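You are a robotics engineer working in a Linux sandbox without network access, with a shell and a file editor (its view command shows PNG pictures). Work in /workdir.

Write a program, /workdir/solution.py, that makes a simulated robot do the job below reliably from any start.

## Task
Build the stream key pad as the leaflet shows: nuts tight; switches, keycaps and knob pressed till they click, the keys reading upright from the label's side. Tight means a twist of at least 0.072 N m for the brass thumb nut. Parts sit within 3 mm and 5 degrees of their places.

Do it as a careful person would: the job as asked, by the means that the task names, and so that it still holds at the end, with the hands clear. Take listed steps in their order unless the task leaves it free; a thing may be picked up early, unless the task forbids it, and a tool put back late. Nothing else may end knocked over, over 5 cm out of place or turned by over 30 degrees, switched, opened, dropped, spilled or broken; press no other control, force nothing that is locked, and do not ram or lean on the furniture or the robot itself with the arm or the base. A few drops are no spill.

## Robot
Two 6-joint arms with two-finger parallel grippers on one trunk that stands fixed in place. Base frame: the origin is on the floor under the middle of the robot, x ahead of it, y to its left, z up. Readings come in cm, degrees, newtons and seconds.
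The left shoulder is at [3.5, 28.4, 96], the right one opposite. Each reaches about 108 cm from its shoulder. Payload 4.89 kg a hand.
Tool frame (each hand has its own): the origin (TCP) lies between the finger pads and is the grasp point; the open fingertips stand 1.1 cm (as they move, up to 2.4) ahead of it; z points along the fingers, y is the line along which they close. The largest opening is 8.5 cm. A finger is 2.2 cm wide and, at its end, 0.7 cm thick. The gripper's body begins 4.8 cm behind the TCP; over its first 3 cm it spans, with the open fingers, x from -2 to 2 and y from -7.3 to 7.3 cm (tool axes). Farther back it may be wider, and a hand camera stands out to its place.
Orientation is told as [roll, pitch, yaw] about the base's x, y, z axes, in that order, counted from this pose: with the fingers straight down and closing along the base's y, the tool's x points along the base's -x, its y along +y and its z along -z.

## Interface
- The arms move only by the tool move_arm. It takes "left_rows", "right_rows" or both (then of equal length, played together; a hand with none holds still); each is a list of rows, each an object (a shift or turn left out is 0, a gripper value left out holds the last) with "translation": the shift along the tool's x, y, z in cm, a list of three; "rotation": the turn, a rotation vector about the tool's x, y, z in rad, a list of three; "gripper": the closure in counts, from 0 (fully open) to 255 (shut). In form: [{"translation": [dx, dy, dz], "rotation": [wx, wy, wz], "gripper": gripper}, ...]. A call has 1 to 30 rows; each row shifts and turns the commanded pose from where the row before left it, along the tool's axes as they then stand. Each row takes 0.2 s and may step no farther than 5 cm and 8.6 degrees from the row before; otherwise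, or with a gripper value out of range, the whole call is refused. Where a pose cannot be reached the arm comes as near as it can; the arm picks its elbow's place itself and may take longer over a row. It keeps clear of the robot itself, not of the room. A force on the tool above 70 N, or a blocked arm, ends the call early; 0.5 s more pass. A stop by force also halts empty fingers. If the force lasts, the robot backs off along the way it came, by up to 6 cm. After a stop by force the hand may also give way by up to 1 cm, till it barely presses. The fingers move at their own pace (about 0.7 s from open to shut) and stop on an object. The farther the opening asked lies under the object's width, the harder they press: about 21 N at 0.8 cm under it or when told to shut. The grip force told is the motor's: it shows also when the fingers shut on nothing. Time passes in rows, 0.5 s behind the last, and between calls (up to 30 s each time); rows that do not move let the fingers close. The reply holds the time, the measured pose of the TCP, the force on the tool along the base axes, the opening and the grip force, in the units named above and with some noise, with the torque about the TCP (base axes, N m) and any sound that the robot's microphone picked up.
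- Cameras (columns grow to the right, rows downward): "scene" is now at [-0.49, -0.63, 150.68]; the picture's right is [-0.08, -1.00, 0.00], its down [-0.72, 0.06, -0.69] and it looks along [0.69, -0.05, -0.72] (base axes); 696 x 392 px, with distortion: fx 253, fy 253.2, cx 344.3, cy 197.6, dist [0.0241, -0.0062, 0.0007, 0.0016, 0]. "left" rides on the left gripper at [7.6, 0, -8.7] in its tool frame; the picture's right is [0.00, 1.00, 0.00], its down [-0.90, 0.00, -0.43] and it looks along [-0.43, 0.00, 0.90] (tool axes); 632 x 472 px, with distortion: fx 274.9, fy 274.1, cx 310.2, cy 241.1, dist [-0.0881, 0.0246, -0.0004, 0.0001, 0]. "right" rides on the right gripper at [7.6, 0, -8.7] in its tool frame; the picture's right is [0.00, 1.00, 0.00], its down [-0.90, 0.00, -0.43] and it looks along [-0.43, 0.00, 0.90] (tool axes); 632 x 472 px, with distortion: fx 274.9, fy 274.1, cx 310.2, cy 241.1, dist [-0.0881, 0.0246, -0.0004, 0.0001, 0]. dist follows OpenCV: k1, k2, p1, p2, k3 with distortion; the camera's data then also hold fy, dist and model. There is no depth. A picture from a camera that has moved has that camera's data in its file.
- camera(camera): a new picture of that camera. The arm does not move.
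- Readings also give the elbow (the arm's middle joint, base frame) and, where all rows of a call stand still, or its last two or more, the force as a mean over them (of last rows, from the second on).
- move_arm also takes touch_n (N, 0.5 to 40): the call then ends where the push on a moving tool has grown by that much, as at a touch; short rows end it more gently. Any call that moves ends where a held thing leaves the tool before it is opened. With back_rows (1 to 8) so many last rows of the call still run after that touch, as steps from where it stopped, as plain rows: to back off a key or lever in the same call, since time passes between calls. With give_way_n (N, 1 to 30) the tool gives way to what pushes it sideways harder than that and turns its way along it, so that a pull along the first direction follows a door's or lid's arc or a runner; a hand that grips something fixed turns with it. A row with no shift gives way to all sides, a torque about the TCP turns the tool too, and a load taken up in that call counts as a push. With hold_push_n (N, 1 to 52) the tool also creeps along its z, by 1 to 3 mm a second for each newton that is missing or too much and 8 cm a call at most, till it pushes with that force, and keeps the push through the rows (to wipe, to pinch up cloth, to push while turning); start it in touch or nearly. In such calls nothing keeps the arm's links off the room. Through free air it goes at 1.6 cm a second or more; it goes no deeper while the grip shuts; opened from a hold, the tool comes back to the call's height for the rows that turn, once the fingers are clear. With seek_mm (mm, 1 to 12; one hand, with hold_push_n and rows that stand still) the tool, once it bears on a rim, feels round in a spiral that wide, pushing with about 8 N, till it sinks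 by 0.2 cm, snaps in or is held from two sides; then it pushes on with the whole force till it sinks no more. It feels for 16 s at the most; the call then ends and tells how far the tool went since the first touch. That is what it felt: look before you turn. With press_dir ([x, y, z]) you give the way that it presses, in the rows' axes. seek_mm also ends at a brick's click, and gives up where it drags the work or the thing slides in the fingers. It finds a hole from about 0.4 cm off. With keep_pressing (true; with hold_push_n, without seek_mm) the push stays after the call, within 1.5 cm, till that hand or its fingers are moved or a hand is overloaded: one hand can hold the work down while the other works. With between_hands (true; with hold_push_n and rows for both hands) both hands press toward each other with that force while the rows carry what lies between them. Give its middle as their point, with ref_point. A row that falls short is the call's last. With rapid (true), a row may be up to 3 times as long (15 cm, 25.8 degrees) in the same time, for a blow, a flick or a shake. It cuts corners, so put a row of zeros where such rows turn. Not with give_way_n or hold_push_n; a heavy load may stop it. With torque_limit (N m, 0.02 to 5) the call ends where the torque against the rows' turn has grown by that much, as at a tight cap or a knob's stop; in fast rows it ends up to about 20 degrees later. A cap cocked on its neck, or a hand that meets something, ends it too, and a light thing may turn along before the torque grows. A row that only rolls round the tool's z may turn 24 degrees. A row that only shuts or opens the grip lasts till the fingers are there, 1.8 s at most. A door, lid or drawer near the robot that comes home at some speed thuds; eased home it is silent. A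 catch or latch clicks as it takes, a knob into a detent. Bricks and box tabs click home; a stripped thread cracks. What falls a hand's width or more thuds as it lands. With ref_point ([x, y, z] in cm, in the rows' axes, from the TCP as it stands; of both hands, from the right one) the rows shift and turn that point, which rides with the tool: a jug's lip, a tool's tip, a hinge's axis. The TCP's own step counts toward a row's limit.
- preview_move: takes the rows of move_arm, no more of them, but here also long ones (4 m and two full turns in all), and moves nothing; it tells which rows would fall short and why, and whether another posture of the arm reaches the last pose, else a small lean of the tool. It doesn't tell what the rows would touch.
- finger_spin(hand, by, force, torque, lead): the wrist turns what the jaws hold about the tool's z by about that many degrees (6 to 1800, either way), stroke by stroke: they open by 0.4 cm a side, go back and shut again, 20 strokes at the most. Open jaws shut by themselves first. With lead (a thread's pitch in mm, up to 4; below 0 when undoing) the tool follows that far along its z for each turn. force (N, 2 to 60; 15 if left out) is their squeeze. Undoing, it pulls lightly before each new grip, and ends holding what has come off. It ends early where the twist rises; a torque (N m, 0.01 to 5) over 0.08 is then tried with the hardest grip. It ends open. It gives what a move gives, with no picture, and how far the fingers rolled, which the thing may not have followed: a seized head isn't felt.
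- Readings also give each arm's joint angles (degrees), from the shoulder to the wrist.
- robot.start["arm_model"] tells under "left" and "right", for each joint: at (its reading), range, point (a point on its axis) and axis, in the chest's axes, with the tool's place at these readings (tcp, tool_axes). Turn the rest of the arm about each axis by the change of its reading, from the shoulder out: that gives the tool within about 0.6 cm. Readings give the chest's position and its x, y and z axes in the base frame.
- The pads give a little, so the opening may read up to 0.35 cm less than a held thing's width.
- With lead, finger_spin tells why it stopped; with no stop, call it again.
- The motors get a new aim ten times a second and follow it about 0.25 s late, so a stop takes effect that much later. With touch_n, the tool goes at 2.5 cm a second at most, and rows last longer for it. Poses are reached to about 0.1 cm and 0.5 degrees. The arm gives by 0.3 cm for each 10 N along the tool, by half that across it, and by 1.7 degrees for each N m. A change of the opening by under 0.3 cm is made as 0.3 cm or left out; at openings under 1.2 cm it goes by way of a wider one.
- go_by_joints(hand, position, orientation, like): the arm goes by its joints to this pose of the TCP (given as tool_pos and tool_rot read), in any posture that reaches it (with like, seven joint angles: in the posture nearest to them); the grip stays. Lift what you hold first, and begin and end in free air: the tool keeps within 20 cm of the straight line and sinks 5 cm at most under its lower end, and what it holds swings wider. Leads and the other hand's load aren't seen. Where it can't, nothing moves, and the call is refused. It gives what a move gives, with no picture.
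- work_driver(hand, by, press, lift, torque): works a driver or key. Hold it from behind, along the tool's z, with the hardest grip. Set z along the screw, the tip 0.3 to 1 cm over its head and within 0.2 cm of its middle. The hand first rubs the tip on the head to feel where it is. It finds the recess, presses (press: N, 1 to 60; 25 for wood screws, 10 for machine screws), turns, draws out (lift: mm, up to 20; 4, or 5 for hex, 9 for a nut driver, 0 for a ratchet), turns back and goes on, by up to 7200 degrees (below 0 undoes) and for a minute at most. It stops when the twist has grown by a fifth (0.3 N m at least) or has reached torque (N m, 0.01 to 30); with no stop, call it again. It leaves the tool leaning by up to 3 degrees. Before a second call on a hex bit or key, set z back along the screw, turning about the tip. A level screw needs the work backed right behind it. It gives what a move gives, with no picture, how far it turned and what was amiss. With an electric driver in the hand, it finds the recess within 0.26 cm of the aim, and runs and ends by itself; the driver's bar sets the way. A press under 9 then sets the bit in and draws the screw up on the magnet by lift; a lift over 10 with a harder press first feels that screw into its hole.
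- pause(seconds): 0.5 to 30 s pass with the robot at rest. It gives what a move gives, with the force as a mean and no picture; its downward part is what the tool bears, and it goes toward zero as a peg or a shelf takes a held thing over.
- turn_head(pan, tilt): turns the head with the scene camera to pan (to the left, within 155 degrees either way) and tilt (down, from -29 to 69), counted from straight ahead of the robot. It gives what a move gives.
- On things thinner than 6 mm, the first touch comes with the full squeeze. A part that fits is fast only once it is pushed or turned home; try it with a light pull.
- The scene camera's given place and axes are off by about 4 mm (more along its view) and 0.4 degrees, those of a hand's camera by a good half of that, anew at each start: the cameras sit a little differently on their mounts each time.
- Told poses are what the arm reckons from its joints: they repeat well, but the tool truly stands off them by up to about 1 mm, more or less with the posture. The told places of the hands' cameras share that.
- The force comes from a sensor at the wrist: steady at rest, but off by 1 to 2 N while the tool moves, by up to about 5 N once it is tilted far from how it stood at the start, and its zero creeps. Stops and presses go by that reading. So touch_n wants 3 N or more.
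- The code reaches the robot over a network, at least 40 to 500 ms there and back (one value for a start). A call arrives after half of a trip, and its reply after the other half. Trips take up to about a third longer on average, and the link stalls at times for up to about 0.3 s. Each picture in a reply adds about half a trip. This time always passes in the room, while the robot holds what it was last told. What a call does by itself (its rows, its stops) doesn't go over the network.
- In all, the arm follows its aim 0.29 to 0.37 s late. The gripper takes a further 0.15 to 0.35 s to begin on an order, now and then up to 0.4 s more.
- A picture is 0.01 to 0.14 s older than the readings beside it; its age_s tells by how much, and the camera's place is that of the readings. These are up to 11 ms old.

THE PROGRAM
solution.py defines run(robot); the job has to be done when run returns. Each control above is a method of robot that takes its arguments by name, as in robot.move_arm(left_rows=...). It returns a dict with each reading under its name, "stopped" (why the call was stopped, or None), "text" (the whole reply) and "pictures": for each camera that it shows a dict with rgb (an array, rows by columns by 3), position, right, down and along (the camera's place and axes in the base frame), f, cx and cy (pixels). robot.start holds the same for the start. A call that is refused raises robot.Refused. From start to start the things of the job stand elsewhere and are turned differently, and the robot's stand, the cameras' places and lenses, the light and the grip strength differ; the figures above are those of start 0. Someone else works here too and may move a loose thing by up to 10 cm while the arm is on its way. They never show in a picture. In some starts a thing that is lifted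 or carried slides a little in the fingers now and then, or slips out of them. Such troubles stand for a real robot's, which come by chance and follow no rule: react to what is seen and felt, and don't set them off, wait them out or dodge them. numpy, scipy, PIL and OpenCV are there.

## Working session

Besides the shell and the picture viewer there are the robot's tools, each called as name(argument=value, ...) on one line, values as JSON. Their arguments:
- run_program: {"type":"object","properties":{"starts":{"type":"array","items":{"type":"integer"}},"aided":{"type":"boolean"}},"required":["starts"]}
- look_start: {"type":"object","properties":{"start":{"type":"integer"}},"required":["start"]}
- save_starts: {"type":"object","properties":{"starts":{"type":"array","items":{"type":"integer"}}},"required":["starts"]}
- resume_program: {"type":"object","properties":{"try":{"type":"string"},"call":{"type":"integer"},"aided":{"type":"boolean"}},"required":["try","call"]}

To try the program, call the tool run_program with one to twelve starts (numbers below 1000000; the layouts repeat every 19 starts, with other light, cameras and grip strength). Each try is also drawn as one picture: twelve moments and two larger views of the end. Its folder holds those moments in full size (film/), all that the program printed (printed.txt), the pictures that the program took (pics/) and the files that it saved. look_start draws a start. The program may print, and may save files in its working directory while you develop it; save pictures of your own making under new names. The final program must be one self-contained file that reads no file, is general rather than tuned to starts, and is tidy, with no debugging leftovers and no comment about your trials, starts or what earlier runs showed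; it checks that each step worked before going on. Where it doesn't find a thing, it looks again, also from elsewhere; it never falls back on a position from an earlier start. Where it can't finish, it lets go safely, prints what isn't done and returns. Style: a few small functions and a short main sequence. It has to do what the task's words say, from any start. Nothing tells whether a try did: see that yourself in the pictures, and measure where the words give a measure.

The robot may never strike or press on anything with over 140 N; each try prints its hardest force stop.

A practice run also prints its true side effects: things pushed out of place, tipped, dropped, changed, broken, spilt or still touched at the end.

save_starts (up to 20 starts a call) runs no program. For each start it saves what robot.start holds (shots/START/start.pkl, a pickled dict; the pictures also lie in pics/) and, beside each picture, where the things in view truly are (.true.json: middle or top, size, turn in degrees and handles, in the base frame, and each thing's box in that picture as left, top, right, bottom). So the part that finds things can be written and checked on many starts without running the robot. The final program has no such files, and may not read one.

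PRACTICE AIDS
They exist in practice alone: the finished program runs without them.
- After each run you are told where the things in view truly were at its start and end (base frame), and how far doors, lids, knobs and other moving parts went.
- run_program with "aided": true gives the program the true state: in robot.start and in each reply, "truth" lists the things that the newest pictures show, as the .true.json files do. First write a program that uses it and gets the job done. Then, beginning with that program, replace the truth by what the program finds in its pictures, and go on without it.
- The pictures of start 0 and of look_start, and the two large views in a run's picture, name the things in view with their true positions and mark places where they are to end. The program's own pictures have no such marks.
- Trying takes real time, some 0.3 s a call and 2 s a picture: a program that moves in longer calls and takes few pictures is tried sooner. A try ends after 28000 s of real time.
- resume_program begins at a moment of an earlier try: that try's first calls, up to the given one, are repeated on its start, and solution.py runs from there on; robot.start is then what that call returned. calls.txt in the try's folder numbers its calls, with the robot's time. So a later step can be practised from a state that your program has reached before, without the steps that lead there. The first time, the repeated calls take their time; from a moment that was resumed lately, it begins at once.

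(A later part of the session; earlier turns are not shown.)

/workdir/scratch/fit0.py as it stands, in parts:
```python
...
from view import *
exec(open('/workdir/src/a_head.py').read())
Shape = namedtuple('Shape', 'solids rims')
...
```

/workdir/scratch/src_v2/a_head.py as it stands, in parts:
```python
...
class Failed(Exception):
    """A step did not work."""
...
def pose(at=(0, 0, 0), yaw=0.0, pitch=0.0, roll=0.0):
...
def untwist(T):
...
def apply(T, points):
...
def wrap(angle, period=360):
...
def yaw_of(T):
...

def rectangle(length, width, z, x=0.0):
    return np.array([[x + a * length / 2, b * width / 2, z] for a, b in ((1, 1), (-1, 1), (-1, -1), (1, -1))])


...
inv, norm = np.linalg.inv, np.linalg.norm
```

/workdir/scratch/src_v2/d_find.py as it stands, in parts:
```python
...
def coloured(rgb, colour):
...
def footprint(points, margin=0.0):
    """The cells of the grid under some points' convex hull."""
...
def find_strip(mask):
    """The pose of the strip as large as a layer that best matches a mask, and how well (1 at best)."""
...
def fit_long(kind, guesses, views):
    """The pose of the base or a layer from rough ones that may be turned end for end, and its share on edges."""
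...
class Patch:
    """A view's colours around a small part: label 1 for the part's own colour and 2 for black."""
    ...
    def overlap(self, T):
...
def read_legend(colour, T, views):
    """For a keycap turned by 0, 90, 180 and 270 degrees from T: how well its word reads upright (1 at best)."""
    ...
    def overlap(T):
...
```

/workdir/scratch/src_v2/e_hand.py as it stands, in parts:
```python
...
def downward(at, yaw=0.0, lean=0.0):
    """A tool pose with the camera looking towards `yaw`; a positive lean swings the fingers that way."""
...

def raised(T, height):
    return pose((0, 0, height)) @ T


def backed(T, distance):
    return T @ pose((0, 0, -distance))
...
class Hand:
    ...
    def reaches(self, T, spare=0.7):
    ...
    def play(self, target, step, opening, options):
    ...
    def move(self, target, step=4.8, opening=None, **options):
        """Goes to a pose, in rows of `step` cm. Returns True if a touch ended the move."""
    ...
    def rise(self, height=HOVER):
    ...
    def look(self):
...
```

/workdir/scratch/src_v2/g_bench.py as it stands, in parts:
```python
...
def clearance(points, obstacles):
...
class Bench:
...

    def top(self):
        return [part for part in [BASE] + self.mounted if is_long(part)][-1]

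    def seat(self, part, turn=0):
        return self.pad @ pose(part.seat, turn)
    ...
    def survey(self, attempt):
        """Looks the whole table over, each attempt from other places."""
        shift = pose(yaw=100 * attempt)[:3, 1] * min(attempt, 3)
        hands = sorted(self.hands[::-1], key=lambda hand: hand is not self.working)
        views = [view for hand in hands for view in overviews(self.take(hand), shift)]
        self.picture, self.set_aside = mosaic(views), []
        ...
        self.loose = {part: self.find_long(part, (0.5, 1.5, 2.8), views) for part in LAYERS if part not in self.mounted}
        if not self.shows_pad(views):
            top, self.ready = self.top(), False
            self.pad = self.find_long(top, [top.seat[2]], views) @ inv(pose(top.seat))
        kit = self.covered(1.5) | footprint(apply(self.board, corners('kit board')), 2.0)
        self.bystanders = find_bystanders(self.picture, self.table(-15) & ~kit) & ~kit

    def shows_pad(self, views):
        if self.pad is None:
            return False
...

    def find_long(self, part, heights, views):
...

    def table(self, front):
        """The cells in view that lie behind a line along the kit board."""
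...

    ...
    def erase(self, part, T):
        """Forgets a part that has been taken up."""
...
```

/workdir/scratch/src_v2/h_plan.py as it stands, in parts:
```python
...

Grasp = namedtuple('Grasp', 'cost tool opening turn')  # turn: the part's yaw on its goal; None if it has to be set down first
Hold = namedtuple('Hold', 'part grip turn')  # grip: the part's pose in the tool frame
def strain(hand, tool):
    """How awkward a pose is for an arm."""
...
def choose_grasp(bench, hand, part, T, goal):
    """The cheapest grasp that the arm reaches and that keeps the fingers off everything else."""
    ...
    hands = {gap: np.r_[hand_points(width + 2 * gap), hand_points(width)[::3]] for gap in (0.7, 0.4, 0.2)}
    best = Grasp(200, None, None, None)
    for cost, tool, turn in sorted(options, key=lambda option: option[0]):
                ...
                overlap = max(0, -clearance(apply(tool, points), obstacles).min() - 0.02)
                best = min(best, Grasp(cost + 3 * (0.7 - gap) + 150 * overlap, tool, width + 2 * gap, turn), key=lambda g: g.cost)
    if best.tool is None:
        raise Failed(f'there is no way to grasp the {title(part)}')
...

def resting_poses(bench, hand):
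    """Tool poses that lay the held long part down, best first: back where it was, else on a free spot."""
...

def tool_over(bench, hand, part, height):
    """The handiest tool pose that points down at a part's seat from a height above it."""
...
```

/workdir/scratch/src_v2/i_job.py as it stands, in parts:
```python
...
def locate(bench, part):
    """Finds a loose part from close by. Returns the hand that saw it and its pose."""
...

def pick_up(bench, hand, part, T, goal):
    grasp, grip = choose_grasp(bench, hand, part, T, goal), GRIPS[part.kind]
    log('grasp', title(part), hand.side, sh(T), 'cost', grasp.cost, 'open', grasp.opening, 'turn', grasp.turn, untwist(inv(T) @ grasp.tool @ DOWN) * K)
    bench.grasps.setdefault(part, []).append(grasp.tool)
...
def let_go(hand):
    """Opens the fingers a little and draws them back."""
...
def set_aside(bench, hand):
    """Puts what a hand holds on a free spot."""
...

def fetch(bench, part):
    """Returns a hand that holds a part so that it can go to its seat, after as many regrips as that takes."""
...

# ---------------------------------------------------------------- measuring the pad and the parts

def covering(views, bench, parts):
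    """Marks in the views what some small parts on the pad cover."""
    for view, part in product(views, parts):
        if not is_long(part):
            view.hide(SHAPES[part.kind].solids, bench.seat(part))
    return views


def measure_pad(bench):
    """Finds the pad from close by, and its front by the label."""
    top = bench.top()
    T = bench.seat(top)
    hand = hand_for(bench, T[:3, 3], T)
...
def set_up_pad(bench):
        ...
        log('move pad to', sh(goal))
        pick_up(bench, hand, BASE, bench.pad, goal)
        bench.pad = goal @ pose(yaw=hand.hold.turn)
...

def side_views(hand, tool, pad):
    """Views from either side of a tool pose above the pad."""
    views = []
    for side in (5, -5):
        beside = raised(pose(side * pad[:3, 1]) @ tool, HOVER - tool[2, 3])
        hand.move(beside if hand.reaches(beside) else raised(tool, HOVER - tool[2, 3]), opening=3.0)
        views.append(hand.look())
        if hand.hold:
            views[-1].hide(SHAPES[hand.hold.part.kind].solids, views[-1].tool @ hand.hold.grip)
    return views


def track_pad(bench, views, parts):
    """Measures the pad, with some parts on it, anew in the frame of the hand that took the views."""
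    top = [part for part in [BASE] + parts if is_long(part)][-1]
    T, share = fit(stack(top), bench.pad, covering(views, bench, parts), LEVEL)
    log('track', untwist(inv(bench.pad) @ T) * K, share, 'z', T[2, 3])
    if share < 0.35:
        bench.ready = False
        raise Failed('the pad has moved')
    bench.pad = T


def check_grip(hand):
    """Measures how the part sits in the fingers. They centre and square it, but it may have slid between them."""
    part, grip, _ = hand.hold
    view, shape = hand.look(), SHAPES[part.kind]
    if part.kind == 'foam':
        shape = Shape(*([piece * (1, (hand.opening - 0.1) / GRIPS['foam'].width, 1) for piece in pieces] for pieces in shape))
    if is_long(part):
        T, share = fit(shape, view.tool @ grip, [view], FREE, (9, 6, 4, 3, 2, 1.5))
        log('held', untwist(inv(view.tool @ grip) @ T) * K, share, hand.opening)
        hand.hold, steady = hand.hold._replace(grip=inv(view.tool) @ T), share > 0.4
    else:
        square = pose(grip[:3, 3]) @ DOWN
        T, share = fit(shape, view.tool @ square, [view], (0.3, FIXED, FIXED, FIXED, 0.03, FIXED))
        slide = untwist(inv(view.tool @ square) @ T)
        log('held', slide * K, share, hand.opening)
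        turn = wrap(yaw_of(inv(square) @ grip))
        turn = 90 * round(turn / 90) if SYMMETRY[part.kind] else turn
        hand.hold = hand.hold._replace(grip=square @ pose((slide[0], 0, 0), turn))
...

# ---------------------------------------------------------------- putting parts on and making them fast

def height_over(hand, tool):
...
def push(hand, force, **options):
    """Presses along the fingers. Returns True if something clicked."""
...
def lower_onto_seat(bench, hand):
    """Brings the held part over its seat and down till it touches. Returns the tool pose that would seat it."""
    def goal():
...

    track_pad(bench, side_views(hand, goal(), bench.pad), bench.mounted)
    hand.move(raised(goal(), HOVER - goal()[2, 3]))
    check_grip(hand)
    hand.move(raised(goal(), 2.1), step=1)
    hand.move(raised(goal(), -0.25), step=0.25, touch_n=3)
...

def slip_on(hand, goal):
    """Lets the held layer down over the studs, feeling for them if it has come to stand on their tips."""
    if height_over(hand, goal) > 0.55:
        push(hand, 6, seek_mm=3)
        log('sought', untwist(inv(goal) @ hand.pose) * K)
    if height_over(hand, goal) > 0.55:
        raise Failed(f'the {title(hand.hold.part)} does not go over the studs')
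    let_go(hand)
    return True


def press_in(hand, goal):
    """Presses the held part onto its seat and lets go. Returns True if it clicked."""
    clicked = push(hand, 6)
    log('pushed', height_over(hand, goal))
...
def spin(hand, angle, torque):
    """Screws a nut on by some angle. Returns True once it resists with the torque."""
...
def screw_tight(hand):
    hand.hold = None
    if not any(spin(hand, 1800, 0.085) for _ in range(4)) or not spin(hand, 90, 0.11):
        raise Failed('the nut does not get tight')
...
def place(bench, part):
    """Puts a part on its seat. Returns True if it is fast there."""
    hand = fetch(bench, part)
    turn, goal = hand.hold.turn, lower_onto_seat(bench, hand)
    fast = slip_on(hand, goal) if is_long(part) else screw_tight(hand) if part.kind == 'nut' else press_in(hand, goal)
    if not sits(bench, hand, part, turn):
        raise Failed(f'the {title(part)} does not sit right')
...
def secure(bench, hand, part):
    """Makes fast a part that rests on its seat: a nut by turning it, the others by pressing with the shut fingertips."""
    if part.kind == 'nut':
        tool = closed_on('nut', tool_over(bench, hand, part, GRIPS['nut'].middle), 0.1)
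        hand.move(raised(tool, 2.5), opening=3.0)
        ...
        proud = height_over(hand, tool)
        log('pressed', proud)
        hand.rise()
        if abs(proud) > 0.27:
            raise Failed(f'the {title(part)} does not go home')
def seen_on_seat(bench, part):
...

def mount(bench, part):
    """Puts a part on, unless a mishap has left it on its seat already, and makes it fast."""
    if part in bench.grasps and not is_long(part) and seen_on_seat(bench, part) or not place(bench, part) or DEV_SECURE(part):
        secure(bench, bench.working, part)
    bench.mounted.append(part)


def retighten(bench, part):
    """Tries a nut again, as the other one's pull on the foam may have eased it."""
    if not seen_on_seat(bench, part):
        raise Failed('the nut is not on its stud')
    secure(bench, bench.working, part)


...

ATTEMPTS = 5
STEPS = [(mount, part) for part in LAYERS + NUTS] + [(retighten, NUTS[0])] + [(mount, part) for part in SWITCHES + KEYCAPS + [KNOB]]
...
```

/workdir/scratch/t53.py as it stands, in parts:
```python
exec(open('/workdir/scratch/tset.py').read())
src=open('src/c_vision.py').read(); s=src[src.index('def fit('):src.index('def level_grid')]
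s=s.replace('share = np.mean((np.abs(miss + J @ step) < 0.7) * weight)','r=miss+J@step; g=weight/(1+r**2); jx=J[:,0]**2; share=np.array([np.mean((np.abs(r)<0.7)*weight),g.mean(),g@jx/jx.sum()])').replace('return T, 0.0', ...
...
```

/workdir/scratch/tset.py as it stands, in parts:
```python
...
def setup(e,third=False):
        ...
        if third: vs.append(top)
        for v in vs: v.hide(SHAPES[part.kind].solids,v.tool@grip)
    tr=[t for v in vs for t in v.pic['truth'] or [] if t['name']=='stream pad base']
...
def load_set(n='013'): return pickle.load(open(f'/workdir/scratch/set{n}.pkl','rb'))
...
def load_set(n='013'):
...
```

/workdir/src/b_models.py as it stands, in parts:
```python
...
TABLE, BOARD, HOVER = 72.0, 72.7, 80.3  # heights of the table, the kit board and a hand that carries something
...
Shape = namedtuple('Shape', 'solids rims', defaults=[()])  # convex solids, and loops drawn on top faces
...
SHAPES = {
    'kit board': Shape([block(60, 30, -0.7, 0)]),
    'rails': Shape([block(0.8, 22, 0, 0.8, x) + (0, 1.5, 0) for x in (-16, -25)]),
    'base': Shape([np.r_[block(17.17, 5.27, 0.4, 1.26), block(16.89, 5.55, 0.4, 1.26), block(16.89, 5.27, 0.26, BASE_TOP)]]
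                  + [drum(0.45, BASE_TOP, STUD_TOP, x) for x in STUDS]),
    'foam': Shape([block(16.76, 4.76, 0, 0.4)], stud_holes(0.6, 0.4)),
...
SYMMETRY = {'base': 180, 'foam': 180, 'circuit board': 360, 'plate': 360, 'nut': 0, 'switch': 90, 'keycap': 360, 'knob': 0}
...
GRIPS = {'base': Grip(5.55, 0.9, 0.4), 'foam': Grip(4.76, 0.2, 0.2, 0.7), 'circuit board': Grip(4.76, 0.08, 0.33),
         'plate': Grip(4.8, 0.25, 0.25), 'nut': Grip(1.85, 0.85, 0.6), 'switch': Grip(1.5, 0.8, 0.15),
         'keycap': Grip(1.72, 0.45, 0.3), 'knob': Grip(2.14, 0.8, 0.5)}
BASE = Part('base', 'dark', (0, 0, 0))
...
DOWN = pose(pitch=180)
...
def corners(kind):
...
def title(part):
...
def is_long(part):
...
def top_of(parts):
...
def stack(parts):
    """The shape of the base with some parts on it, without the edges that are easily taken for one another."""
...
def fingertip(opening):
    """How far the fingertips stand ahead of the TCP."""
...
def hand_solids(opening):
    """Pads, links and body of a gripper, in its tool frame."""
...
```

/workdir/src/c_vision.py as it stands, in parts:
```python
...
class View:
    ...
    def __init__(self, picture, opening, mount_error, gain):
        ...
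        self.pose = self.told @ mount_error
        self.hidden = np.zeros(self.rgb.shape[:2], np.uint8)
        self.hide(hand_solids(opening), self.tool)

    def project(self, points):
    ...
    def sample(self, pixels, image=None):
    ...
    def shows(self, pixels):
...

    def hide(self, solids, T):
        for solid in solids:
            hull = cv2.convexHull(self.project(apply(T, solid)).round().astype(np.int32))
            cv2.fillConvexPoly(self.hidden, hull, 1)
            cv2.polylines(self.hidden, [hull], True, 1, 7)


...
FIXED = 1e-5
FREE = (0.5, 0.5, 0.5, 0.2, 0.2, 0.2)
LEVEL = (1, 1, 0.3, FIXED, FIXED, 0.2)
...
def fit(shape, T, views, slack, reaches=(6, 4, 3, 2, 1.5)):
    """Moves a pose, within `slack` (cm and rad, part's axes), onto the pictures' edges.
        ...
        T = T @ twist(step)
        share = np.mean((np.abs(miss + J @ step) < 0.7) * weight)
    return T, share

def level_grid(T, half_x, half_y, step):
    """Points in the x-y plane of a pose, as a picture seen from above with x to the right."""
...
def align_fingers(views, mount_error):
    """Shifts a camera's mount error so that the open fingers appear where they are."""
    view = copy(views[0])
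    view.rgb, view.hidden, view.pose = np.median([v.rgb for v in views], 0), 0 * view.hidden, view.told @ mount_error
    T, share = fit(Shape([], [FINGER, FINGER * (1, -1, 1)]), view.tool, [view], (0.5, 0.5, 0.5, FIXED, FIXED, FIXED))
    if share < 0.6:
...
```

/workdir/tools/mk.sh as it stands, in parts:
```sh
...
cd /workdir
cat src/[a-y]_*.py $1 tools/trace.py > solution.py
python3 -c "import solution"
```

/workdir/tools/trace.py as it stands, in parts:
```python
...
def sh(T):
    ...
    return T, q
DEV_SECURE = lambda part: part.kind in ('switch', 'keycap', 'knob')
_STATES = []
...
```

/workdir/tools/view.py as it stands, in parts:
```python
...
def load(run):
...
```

```bash
cd /workdir; python3 - <<'E'
def sub(p,*pairs):
    s=open(p).read()
    for a,b in pairs:
        assert s.count(a)==1,(p,a,s.count(a))
        s=s.replace(a,b)
    open(p,'w').write(s)
def cut(p,a,b,new):
    s=open(p).read(); i=s.index(a); j=s.index(b,i) if b else len(s); open(p,'w').write(s[:i]+new+s[j:])
sub('src/c_vision.py',
("share = np.mean((np.abs(miss + J @ step) < 0.7) * weight)","share = np.mean(weight / (1 + (miss + J @ step) ** 2))"),
("""        self.hidden = np.zeros(self.rgb.shape[:2], np.uint8)
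        self.hide(hand_solids(opening), self.tool)
""","""        self.hidden = np.zeros(self.rgb.shape[:2], np.uint8)
        self.hidden = self.without(hand_solids(opening), self.tool).hidden
"""),
("""    def hide(self, solids, T):
        for solid in solids:
            hull = cv2.convexHull(self.project(apply(T, solid)).round().astype(np.int32))
            cv2.fillConvexPoly(self.hidden, hull, 1)
            cv2.polylines(self.hidden, [hull], True, 1, 7)
""","""    def without(self, solids, T):
        \"\"\"This view with what some solids cover marked as hidden.\"\"\"
        view = copy(self)
        view.hidden = self.hidden.copy()
        for solid in solids:
            hull = cv2.convexHull(self.project(apply(T, solid)).round().astype(np.int32))
            cv2.fillConvexPoly(view.hidden, hull, 1)
            cv2.polylines(view.hidden, [hull], True, 1, 7)
        return view


def steady_view(views):
    \"\"\"The last of some views, showing clearly only what is the same in all: the hand and what it holds.\"\"\"
    view = copy(views[-1])
    view.rgb = np.median([v.rgb for v in views], 0)
    return view
"""),
("""    view = copy(views[0])
    view.rgb, view.hidden, view.pose = np.median([v.rgb for v in views], 0), 0 * view.hidden, view.told @ mount_error
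""","""    view = steady_view(views)
    view.hidden, view.pose = 0 * view.hidden, view.told @ mount_error
"""),
("def level_grid(","""def best_fit(shape, guesses, views, slack):
    return max((fit(shape, T, views, slack) for T in guesses), key=lambda found: found[1])


def level_grid("""))
sub('src/a_head.py',("def rectangle(","def raised(T, height):\n    return pose((0, 0, height)) @ T\n\n\ndef rectangle("))
sub('src/e_hand.py',("def raised(T, height):\n    return pose((0, 0, height)) @ T\n\n\n",""))
sub('src/g_bench.py',
("""    def top(self):
        return [part for part in [BASE] + self.mounted if is_long(part)][-1]

""",""),
("""        if not self.shows_pad(views):
            top, self.ready = self.top(), False
            self.pad = self.find_long(top, [top.seat[2]], views) @ inv(pose(top.seat))
""","""        self.find_pad(views)
"""))
cut('src/g_bench.py','    def shows_pad','    def table','''    def find_long(self, part, heights, views, guesses=()):
        weight = np.where(footprint(apply(self.board, corners('kit board'))), 1, 0.6)
        T, score = find_strip(coloured(self.picture, part.colour) * weight)
        guesses = [*guesses, *(raised(T, BOARD + height - T[2, 3]) for height in heights if score > 0.45)]
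        if not guesses:
            raise Failed(f'the {part.kind} is not in view')
        return fit_long(part.kind, guesses, views)[0]

    def find_pad(self, views):
        """Finds the pad anew, unless a loose layer has come to lie over it."""
        top, known = top_of(self.mounted), self.pad is not None
        if known and any(norm(T[:2, 3] - self.pad[:2, 3]) < 5 for T in self.loose.values()):
            return
        T = self.find_long(top, [top.seat[2]], views, [self.seat(top)] if known else []) @ inv(pose(top.seat))
        if not known or norm(T[:2, 3] - self.pad[:2, 3]) > 0.6 or abs(wrap(yaw_of(T) - yaw_of(self.pad), 180)) > 3:
            self.pad, self.ready = T, False

''')
sub('src/h_plan.py',
("Grasp = namedtuple('Grasp', 'cost tool opening turn')  # turn: the part's yaw on its goal; None if it has to be set down first",
 "# turn: the part's yaw on its goal, or None if it has to be set down first; overlap: how far something is in the fingers' way\nGrasp = namedtuple('Grasp', 'cost tool opening turn overlap')"),
("Grasp(200, None, None, None)","Grasp(200, None, None, None, None)"),
("""                best = min(best, Grasp(cost + 3 * (0.7 - gap) + 150 * overlap, tool, width + 2 * gap, turn), key=lambda g: g.cost)
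""","""                grasp = Grasp(cost + 3 * (0.7 - gap) + 150 * overlap, tool, width + 2 * gap, turn, overlap)
                best = min(best, grasp, key=lambda g: g.cost)
"""),
("def resting_poses(","""def way_out(bench, part, T):
    \"\"\"The shift along the board that best brings a layer into the open.\"\"\"
    obstacles, flat = bench.obstacles(part, T), pose((*T[:2, 3], BOARD + 0.35), yaw_of(T))
    body, sides = (level_grid(flat, x, y, 0.6).reshape(-1, 3) for x, y in ((8.4, 2.4), (3, 4.2)))

    def cost(shift):
        rubbing = sum(np.mean(clearance(body + k * shift, obstacles) < 0.1) for k in (0.2, 0.4, 0.6, 0.8, 1))
        overhang = np.mean((np.abs(apply(inv(bench.board), body + shift)[:, :2]) > (30, 15)).any(1))
        return 30 * rubbing + 60 * np.mean(clearance(sides + shift, obstacles) < 0.1) + 8 * overhang + 0.15 * norm(shift)
    return min((pose(yaw=way)[:3, 0] * length for way in range(0, 360, 15) for length in (2.5, 4, 6, 9, 12)), key=cost)


def resting_poses("""))
cut('src/h_plan.py','def tool_over(',None,'''def tool_over(bench, hand, part, height, turns=(0, 180)):
    """The handiest tool pose that points down at a part's seat from a height above it."""
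    return min((bench.seat(part) @ downward((0, 0, height), turn) for turn in turns), key=lambda tool: strain(hand, raised(tool, 2)))
''')
p='src/i_job.py'
sub(p,
("""def pick_up(bench, hand, part, T, goal):
    grasp, grip = choose_grasp(bench, hand, part, T, goal), GRIPS[part.kind]
""","""def pick_up(bench, hand, part, T, grasp):
    grip = GRIPS[part.kind]
"""),
("pick_up(bench, hand, BASE, bench.pad, goal)","pick_up(bench, hand, BASE, bench.pad, choose_grasp(bench, hand, BASE, bench.pad, goal))"),
("    top = bench.top()\n","    top = top_of(bench.mounted)\n"),
("tool_over(bench, hand, part, GRIPS['nut'].middle), 0.1)","tool_over(bench, hand, part, GRIPS['nut'].middle, range(0, 360, 20)), 0.1)"),
("""        log('pressed', proud)
        hand.rise()
""","""        log('pressed', proud)
        hand.move(backed(hand.pose, 2.5))
"""),
("if not any(spin(hand, 1800, 0.085) for _ in range(4)) or not spin(hand, 90, 0.11):","if not any(spin(hand, 1800, 0.085) and spin(hand, 90, 0.11) for _ in range(5)):"),
("ATTEMPTS = 5","ATTEMPTS = 8"))
cut(p,'def fetch(','# ---------------------------------------------------------------- measuring','''def leans(T):
    """Whether a layer leans on something with one long edge down on the board."""
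    return abs(T[2, 1]) > 0.17 and T[2, 3] - 2.4 * abs(T[2, 1]) < BOARD + 0.5


def slide_clear(bench, hand, part, T):
    """Draws a layer that the fingers cannot get round into the open, under the fingertips."""
    shift, top = way_out(bench, part, T), apply(T, (0, 0, SHAPES[part.kind].solids[0][:, 2].max()))
    tool = min((backed(downward(top, yaw_of(T) + turn), fingertip(3.5)) for turn in (90, -90)),
               key=lambda tool: strain(hand, tool) + strain(hand, pose(shift) @ tool))
    log('slide', title(part), sh(T), shift)
    hand.move(raised(tool, HOVER - tool[2, 3]), opening=3.5)
    hand.move(raised(tool, 2), step=2)
    hand.move(raised(tool, -0.5), step=0.3, touch_n=3)
    hand.play(pose(shift) @ hand.pose, 0.4, None, {'hold_push_n': 4})
    hand.rise()
    bench.erase(part, T)
    bench.loose[part] = pose((*(T[:2, 3] + shift[:2]), BOARD + 0.1), yaw_of(T))


def fetch(bench, part):
    """Returns a hand that holds a part so that it can go to its seat, after as many regrips as that takes."""
    for _ in range(6):
        hand, T = locate(bench, part)
        bench.set_aside, grasp = [], choose_grasp(bench, hand, part, T, bench.seat(part))
        if is_long(part) and (grasp.overlap > 0.1 or leans(T)):
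            slide_clear(bench, hand, part, T)
            continue
        pick_up(bench, hand, part, T, grasp)
        if grasp.turn is not None:
            return hand
        set_aside(bench, hand)
    raise Failed(f'the {title(part)} cannot be taken the right way')


''')
cut(p,'def covering(','def measure_pad','''def covering(views, bench, parts):
    """The views without what some small parts on the pad cover."""
    solids = [solid + part.seat for part in parts if not is_long(part) for solid in SHAPES[part.kind].solids]
    return [view.without(solids, bench.pad) for view in views]


''')
cut(p,'def side_views(','# ---------------------------------------------------------------- putting','''def side_views(hand, tool, pad):
    """Views from either side of a tool pose above the pad."""
    views = []
    for side in (5, -5):
        beside = raised(pose(side * pad[:3, 1]) @ tool, HOVER - tool[2, 3])
        hand.move(beside if hand.reaches(beside) else raised(tool, HOVER - tool[2, 3]), opening=3.0)
        views.append(hand.look())
    return views


def track_pad(bench, views, parts):
    """Measures the pad, with some parts on it, anew in the frame of the hand that took the views. False if it is not there."""
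    last = raised(bench.pad, BOARD - bench.pad[2, 3])
    for step in (0.4, 0.9):
        T, share = best_fit(stack(parts), [last @ pose((x, y, 0)) for x, y in product((0, step, -step), repeat=2)], views, LEVEL)
        log('track', untwist(inv(last) @ T) * K, share, 'z', T[2, 3])
        if share > (0.62 if step < 0.5 else 0.52):
            bench.pad = T
            return True
    return False


def check_grip(hand, earlier):
    """Measures how the part sits in the fingers. They centre and square it, but it may have slid between them."""
    part, grip, _ = hand.hold
    view, shape = hand.look(), SHAPES[part.kind]
    if part.kind == 'foam':
        shape = Shape(*([piece * (1, hand.opening / GRIPS['foam'].width, 1) for piece in pieces] for pieces in shape))
    if is_long(part):
        T, share = fit(shape, view.tool @ grip, [view], FREE, (9, 6, 4, 3, 2, 1.5))
        log('held', untwist(inv(view.tool @ grip) @ T) * K, share, hand.opening)
        grip, steady = inv(view.tool) @ T, share > 0.5
    else:
        square, body = pose(grip[:3, 3]) @ DOWN, Shape(shape.solids[:1], shape.rims or [shape.solids[0][-4:]])
        T, share = fit(body, view.tool @ square, [steady_view(earlier + [view])], (0.3, FIXED, FIXED, FIXED, 0.03, FIXED))
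        slide, turn = untwist(inv(view.tool @ square) @ T)[0], yaw_of(inv(square) @ grip)
        log('held', untwist(inv(view.tool @ square) @ T) * K, share, hand.opening)
        grip = square @ pose((slide, 0, 0), 90 * round(turn / 90) if SYMMETRY[part.kind] else turn)
        steady = share > 0.52 and abs(slide) < 0.14
        if part.kind == 'keycap':
            log('legend', read_legend(part.colour, view.tool @ grip, [view]))
            steady &= read_legend(part.colour, view.tool @ grip, [view]).argmax() == 0
    if not steady:
        raise Failed(f'the {title(part)} has shifted in the fingers')
    hand.hold = hand.hold._replace(grip=grip)


def layer_sits(bench, views, part):
    if not track_pad(bench, views, bench.mounted + [part]):
        return False
    T, share = best_fit(SHAPES[part.kind], [raised(bench.seat(part), height) for height in (0, 0.5, 1, 1.5)], views, FREE)
    miss = untwist(inv(bench.seat(part)) @ T)
    log('sits', title(part), miss * K, share)
    return share > 0.45 and (np.abs(miss) < (0.3, 0.3, 0.5, 0.15, 0.035, 0.035)).all()


def small_part_sits(bench, views, part):
    """It may still stand proud of its seat."""
    others = [other for other in bench.mounted if other != part]
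    if not track_pad(bench, covering(views, bench, [part]), others):
        return False
    views, shape = covering(views, bench, others), Shape(SHAPES[part.kind].solids[:3], SHAPES[part.kind].rims)
    slack = (0.3, 0.3, 0.3, FIXED, FIXED, 0.2 if SYMMETRY[part.kind] else FIXED)
    T, share = best_fit(shape, [raised(bench.seat(part), height) for height in (0, 0.4)], views, slack)
    miss, match = untwist(inv(bench.seat(part)) @ T), max(Patch(part, view, apply(T, (0, 0, 0.7))).overlap(T) for view in views)
    legend = read_legend(part.colour, T, views)[0] if part.kind == 'keycap' else 1
    log('sits', title(part), miss * K, share, match, legend)
    return share > 0.4 and match > 0.25 and legend > 0.6 and norm(miss[:2]) < 0.3 and -0.35 < miss[2] < 0.7 and abs(miss[5]) < 0.09


def sits(bench, hand, part):
    """Whether a part is seen on its seat."""
    views = side_views(hand, tool_over(bench, hand, part, 3), bench.pad)
    return (layer_sits if is_long(part) else small_part_sits)(bench, views, part)


''')
sub(p,
("""    track_pad(bench, side_views(hand, goal(), bench.pad), bench.mounted)
    hand.move(raised(goal(), HOVER - goal()[2, 3]))
    check_grip(hand)
""","""    views, held = side_views(hand, goal(), bench.pad), SHAPES[hand.hold.part.kind].solids
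    if not track_pad(bench, [view.without(held, view.tool @ hand.hold.grip) for view in views], bench.mounted):
        bench.ready = False
        raise Failed('the pad has moved')
    hand.move(raised(goal(), HOVER - goal()[2, 3]))
    check_grip(hand, views)
"""),
("""    turn, goal = hand.hold.turn, lower_onto_seat(bench, hand)
""","""    goal = lower_onto_seat(bench, hand)
"""),("if not sits(bench, hand, part, turn):","if not sits(bench, hand, part):"))
cut(p,'def slip_on(','def press_in','''def slip_on(hand, goal):
    """Lets the held layer down over the studs. If it has stopped on them, it is pushed, and then they are felt for."""
    limit = 0.3 if hand.hold.part.kind == 'plate' else 0.6
    for options in ({}, {'seek_mm': 3}):
        if height_over(hand, goal) > limit:
            push(hand, 8, **options)
            log('sought' if options else 'pushed', untwist(inv(goal) @ hand.pose) * K)
    if height_over(hand, goal) > limit:
        raise Failed(f'the {title(hand.hold.part)} does not go over the studs')
    let_go(hand)
    return True


''')
cut(p,'def mount(','def retighten','''def mount(bench, part):
    """Puts a part on, unless a mishap has left it on its seat already, and makes it fast."""
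    if part in bench.grasps and seen_on_seat(bench, part):
        fast = is_long(part)
    else:
        fast = place(bench, part)
    if not fast or DEV_SECURE(part):
        secure(bench, bench.working, part)
    bench.loose.pop(part, None)
    bench.mounted.append(part)


''')
sub('tools/trace.py',("DEV_SECURE = lambda part: part.kind in ('switch', 'keycap', 'knob')","DEV_SECURE = lambda part: False"))
E
tools/mk.sh && sed -i 's/for v in vs: v.hide(SHAPES\[part.kind\].solids,v.tool@grip)/vs=[v.without(SHAPES[part.kind].solids,v.tool@grip) for v in vs]/' scratch/tset.py
cat > scratch/t54.py <<'E'
exec(open('/workdir/scratch/tset.py').read())
K=np.array([1,1,1,57.3,57.3,57.3]); LOG=[]
def log(*a): LOG.append(a)
E=load_set(sys.argv[2] if len(sys.argv)>2 else '013'); half=int(sys.argv[1]); out=[]
for n,e in enumerate(E):
    if n%4 not in (2*half,2*half+1) or e['kind']=='lost': continue
    b,part,vs,tr=setup(e); LOG.clear(); t=time.time()
    ok=(layer_sits if is_long(part) else small_part_sits)(b,vs,part)
    out.append((n,e['run'][-2:],part.kind,e['kind'],bool(ok),list(LOG),time.time()-t))
pickle.dump(out,open(f'scratch/o54_{half}.pkl','wb'))
E
export OMP_NUM_THREADS=1; time (python3 scratch/t54.py 0 & python3 scratch/t54.py 1; wait)
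cat > scratch/t55.py <<'E'
import pickle,numpy as np
np.set_printoptions(precision=2,suppress=True,linewidth=190)
O=sorted(sum([pickle.load(open(f'/workdir/scratch/o54_{h}.pkl','rb')) for h in (0,1)],[]),key=lambda o:o[0])
for k in ('foam','circuit board','plate','nut','switch','keycap','knob'):
    for ev in ('sits','held'):
        o=[x for x in O if x[2]==k and x[3]==ev]; want=ev=='sits'
        row=lambda x: np.r_[[l for l in x[5] if l[0]=='track'][-1][2],x[5][-1][2],x[5][-1][3:]] if x[5][-1][0]=='sits' else np.r_[x[5][-1][2]]
        a=np.array([row(x) for x in o if x[5][-1][0]=='sits' and x[4]==want])
        print(k,ev,len(o),'ok',sum(x[4] for x in o),'t %.1f'%np.mean([x[6] for x in o]), *(('\n    min',a.min(0),'\n    max',a.max(0)) if len(a) and want else ('max',a.max(0)[[0,*range(7,a.shape[1])]]) if len(a) else ()))
        for x in o:
            if x[4]!=want: print('      !!',x[0],x[1],row(x))
E
python3 scratch/t55.py
```

```text
foam sits 14 ok 14 t 0.4 
    min [ 0.64 -0.06 -0.03  0.03 -3.85 -0.38 -0.14  0.8 ] 
    max [0.84 0.04 0.02 0.2  3.98 0.26 0.27 0.92]
foam held 17 ok 17 t 0.4
      !! 0 57 [ 0.71 -0.15  0.01  0.21 -0.5  -0.23  0.05  0.8 ]
      !! 25 58 [ 0.61 -0.01 -0.09  0.17  6.38  0.2  -0.28  0.75]
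      !! 54 59 [ 0.7  -0.14  0.06  0.17 -5.91 -0.04  0.26  0.77]
      !! 56 59 [ 0.7  -0.11 -0.01  0.19  0.06 -0.05  0.2   0.82]
      !! 57 59 [ 0.7  -0.1  -0.    0.21  0.3   0.01  0.06  0.8 ]
      !! 58 59 [ 0.66 -0.06  0.02  0.2  -1.87  0.07  0.19  0.81]
      !! 84 60 [ 0.71  0.01  0.03  0.2  -3.16  0.09 -0.22  0.82]
      !! 87 60 [ 0.71  0.01  0.05  0.24 -4.06  0.28 -0.23  0.83]
      !! 102 61 [ 0.71 -0.02  0.05  0.17 -3.28 -0.18 -0.07  0.82]
      !! 127 62 [ 0.83 -0.01  0.02  0.26 -1.42 -0.39 -0.14  0.86]
      !! 129 62 [ 0.8  -0.12 -0.03  0.25  1.44 -0.32 -0.19  0.76]
      !! 156 63 [ 0.72 -0.09  0.13  0.22 -7.34 -0.14  0.3   0.8 ]
      !! 169 65 [ 0.63  0.04 -0.01  0.15  0.91  0.18  0.16  0.8 ]
      !! 184 67 [ 0.61  0.01  0.06  0.21 -5.97 -0.03 -0.18  0.8 ]
      !! 209 70 [ 0.68 -0.01 -0.05  0.21  2.14 -0.15 -0.35  0.82]
      !! 210 70 [ 0.69 -0.01  0.06  0.22 -4.87 -0.05 -0.29  0.82]
      !! 239 72 [ 0.74  0.16  0.04  0.22 -4.28  0.13 -0.12  0.8 ]
circuit board sits 11 ok 11 t 0.6 
    min [ 0.62 -0.13 -0.02  0.04 -2.16 -0.3  -0.15  0.67] 
    max [0.82 0.03 0.02 0.09 1.47 0.34 0.07 0.91]
circuit board held 11 ok 9 t 0.7 max [0.57 0.45]
      !! 2 57 [ 0.85 -0.04  0.    0.07 -0.02 -0.03 -0.01  0.92]
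      !! 27 58 [ 0.75 -0.01  0.02  0.06 -1.31  0.24 -0.01  0.81]
      !! 60 59 [ 0.85 -0.04  0.01  0.06 -0.29  0.15  0.    0.92]
      !! 89 60 [ 0.55 -0.02  0.    0.03  0.04 -0.09 -0.01  0.56]
      !! 104 61 [ 0.87 -0.   -0.    0.06  0.25 -0.06 -0.01  0.91]
      !! 131 62 [ 0.87 -0.01  0.09 -0.07 -1.12 -0.31 -0.02  0.89]
      !! 158 63 [ 0.86 -0.    0.04 -0.02  1.04 -0.11  0.16  0.9 ]
      !! 212 70 [ 0.86 -0.03 -0.01  0.07  0.27 -0.04  0.01  0.91]
      !! 241 72 [ 0.57 -0.    0.01  0.06 -0.79  0.02 -0.01  0.46]
plate sits 11 ok 11 t 0.5 
    min [ 0.74 -0.02 -0.   -0.01 -0.39 -0.19 -0.03  0.75] 
    max [0.94 0.   0.   0.01 0.44 0.15 0.06 0.93]
plate held 11 ok 11 t 0.5
      !! 4 57 [ 0.84  0.06 -0.   -0.   -0.3  -0.09 -0.09  0.86]
      !! 29 58 [ 0.78  0.03  0.02 -0.1  -4.76  0.12 -0.02  0.87]
      !! 62 59 [ 0.84  0.   -0.01 -0.02 -1.81  0.09 -0.01  0.91]
      !! 91 60 [ 0.67  0.03  0.09 -0.2   1.5  -0.08 -0.03  0.88]
      !! 106 61 [ 0.74 -0.03  0.01 -0.16 -2.83 -0.11  0.02  0.89]
      !! 133 62 [ 0.88  0.    0.    0.    0.3  -0.07  0.03  0.91]
      !! 160 63 [ 0.87 -0.   -0.   -0.   -0.33 -0.05 -0.01  0.89]
      !! 173 65 [ 0.64 -0.01 -0.01  0.    1.5   0.13 -0.09  0.72]
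      !! 188 67 [ 0.53  0.02  0.   -0.05  1.52  0.17 -0.15  0.7 ]
      !! 214 70 [ 0.77 -0.04 -0.04 -0.09  2.5  -0.2  -0.36  0.87]
      !! 243 72 [ 0.67  0.    0.05  0.02 -3.16  0.23 -0.09  0.74]
nut sits 43 ok 39 t 0.6 
    min [ 0.77 -0.1  -0.08 -0.29 -0.   -0.   -0.    0.72  0.81  1.  ] 
    max [0.95 0.14 0.09 0.07 0.   0.   0.   0.94 0.94 1.  ]
      !! 163 63 [ 0.96 -0.65 -0.09  0.66 -0.   -0.    0.    0.23  0.    1.  ]
      !! 165 63 [ 0.97 -0.62 -0.12  0.62 -0.   -0.    0.    0.22  0.    1.  ]
      !! 167 63 [ 0.95 -0.57 -0.18  0.49 -0.   -0.   -0.    0.23  0.    1.  ]
      !! 168 63 [ 0.95 -0.6  -0.12  0.5  -0.   -0.   -0.    0.23  0.    1.  ]
nut held 23 ok 0 t 0.5 max [0.95 0.32 0.   1.  ]
switch sits 24 ok 24 t 1.2 
    min [ 0.59 -0.08 -0.03 -0.06 -0.   -0.   -0.71  0.63  0.78  1.  ] 
    max [0.88 0.13 0.04 0.09 0.   0.   1.48 0.88 0.9  1.  ]
switch held 24 ok 0 t 1.2 max [0.88 0.5  0.06 1.  ]
keycap sits 29 ok 29 t 2.2 
    min [ 0.55 -0.12 -0.06 -0.01 -0.   -0.   -2.27  0.74  0.41  0.88] 
    max [0.83 0.14 0.05 0.18 0.   0.   1.71 0.99 1.39 0.95]
keycap held 24 ok 0 t 2.3 max [0.82 0.26 0.   0.28]
knob sits 15 ok 14 t 2.4 
    min [ 0.71 -0.09 -0.01 -0.09 -0.   -0.   -0.    0.72  0.94  1.  ] 
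    max [0.85 0.1  0.07 0.05 0.   0.   0.   0.91 0.96 1.  ]
      !! 233 70 [ 0.82 -0.07 -0.05  0.66 -0.    0.    0.    0.27  0.6   1.  ]
knob held 8 ok 0 t 2.4 max [0.83 0.3  0.7  1.  ]
real	2m37.935s
user	5m12.461s
sys	0m0.435s
```

```bash
cd /workdir; cat > tools/ed.py <<'E'
def sub(p,*pairs):
    s=open(p).read()
    for a,b in pairs:
        assert s.count(a)==1,(p,a,s.count(a))
        s=s.replace(a,b)
    open(p,'w').write(s)
def cut(p,a,b,new):
    s=open(p).read(); i=s.index(a); j=s.index(b,i) if b else len(s); open(p,'w').write(s[:i]+new+s[j:])
E
cat > scratch/t56.py <<'E'
exec(open('/workdir/scratch/tset.py').read())
E=load_set(); R={}
for n,e in enumerate(E):
    if e['step']>2 or e['kind']=='lost': continue
    b,part,vs,tr=setup(e); P=e['result'] if e['kind']=='held' else e['prior']
    face=level_grid(P@pose(part.seat)@pose((0,0,0.3)),8,2,0.3)
    R.setdefault((part.kind,e['kind']),[]).append([coloured(v.sample(v.project(face)),part.colour)[v.shows(v.project(face))].mean() for v in vs])
for k,a in R.items(): a=np.array(a); print(k,'min view',np.sort(a.min(1))[[0,1,-2,-1]].round(2),'mean',np.sort(a.mean(1))[[0,1,-2,-1]].round(2))
E
python3 scratch/t56.py
```

```text
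('foam', 'held') min view [0. 0. 0. 0.] mean [0. 0. 0. 0.]
('foam', 'sits') min view [0.86 0.98 0.99 1.  ] mean [0.87 0.98 0.99 1.  ]
('circuit board', 'held') min view [0. 0. 0. 0.] mean [0. 0. 0. 0.]
('circuit board', 'sits') min view [0.8  0.88 0.92 0.93] mean [0.86 0.9  0.93 0.94]
('plate', 'held') min view [0.01 0.01 0.07 0.07] mean [0.04 0.05 0.07 0.1 ]
('plate', 'sits') min view [0.85 0.85 0.88 0.88] mean [0.87 0.87 0.9  0.9 ]
```

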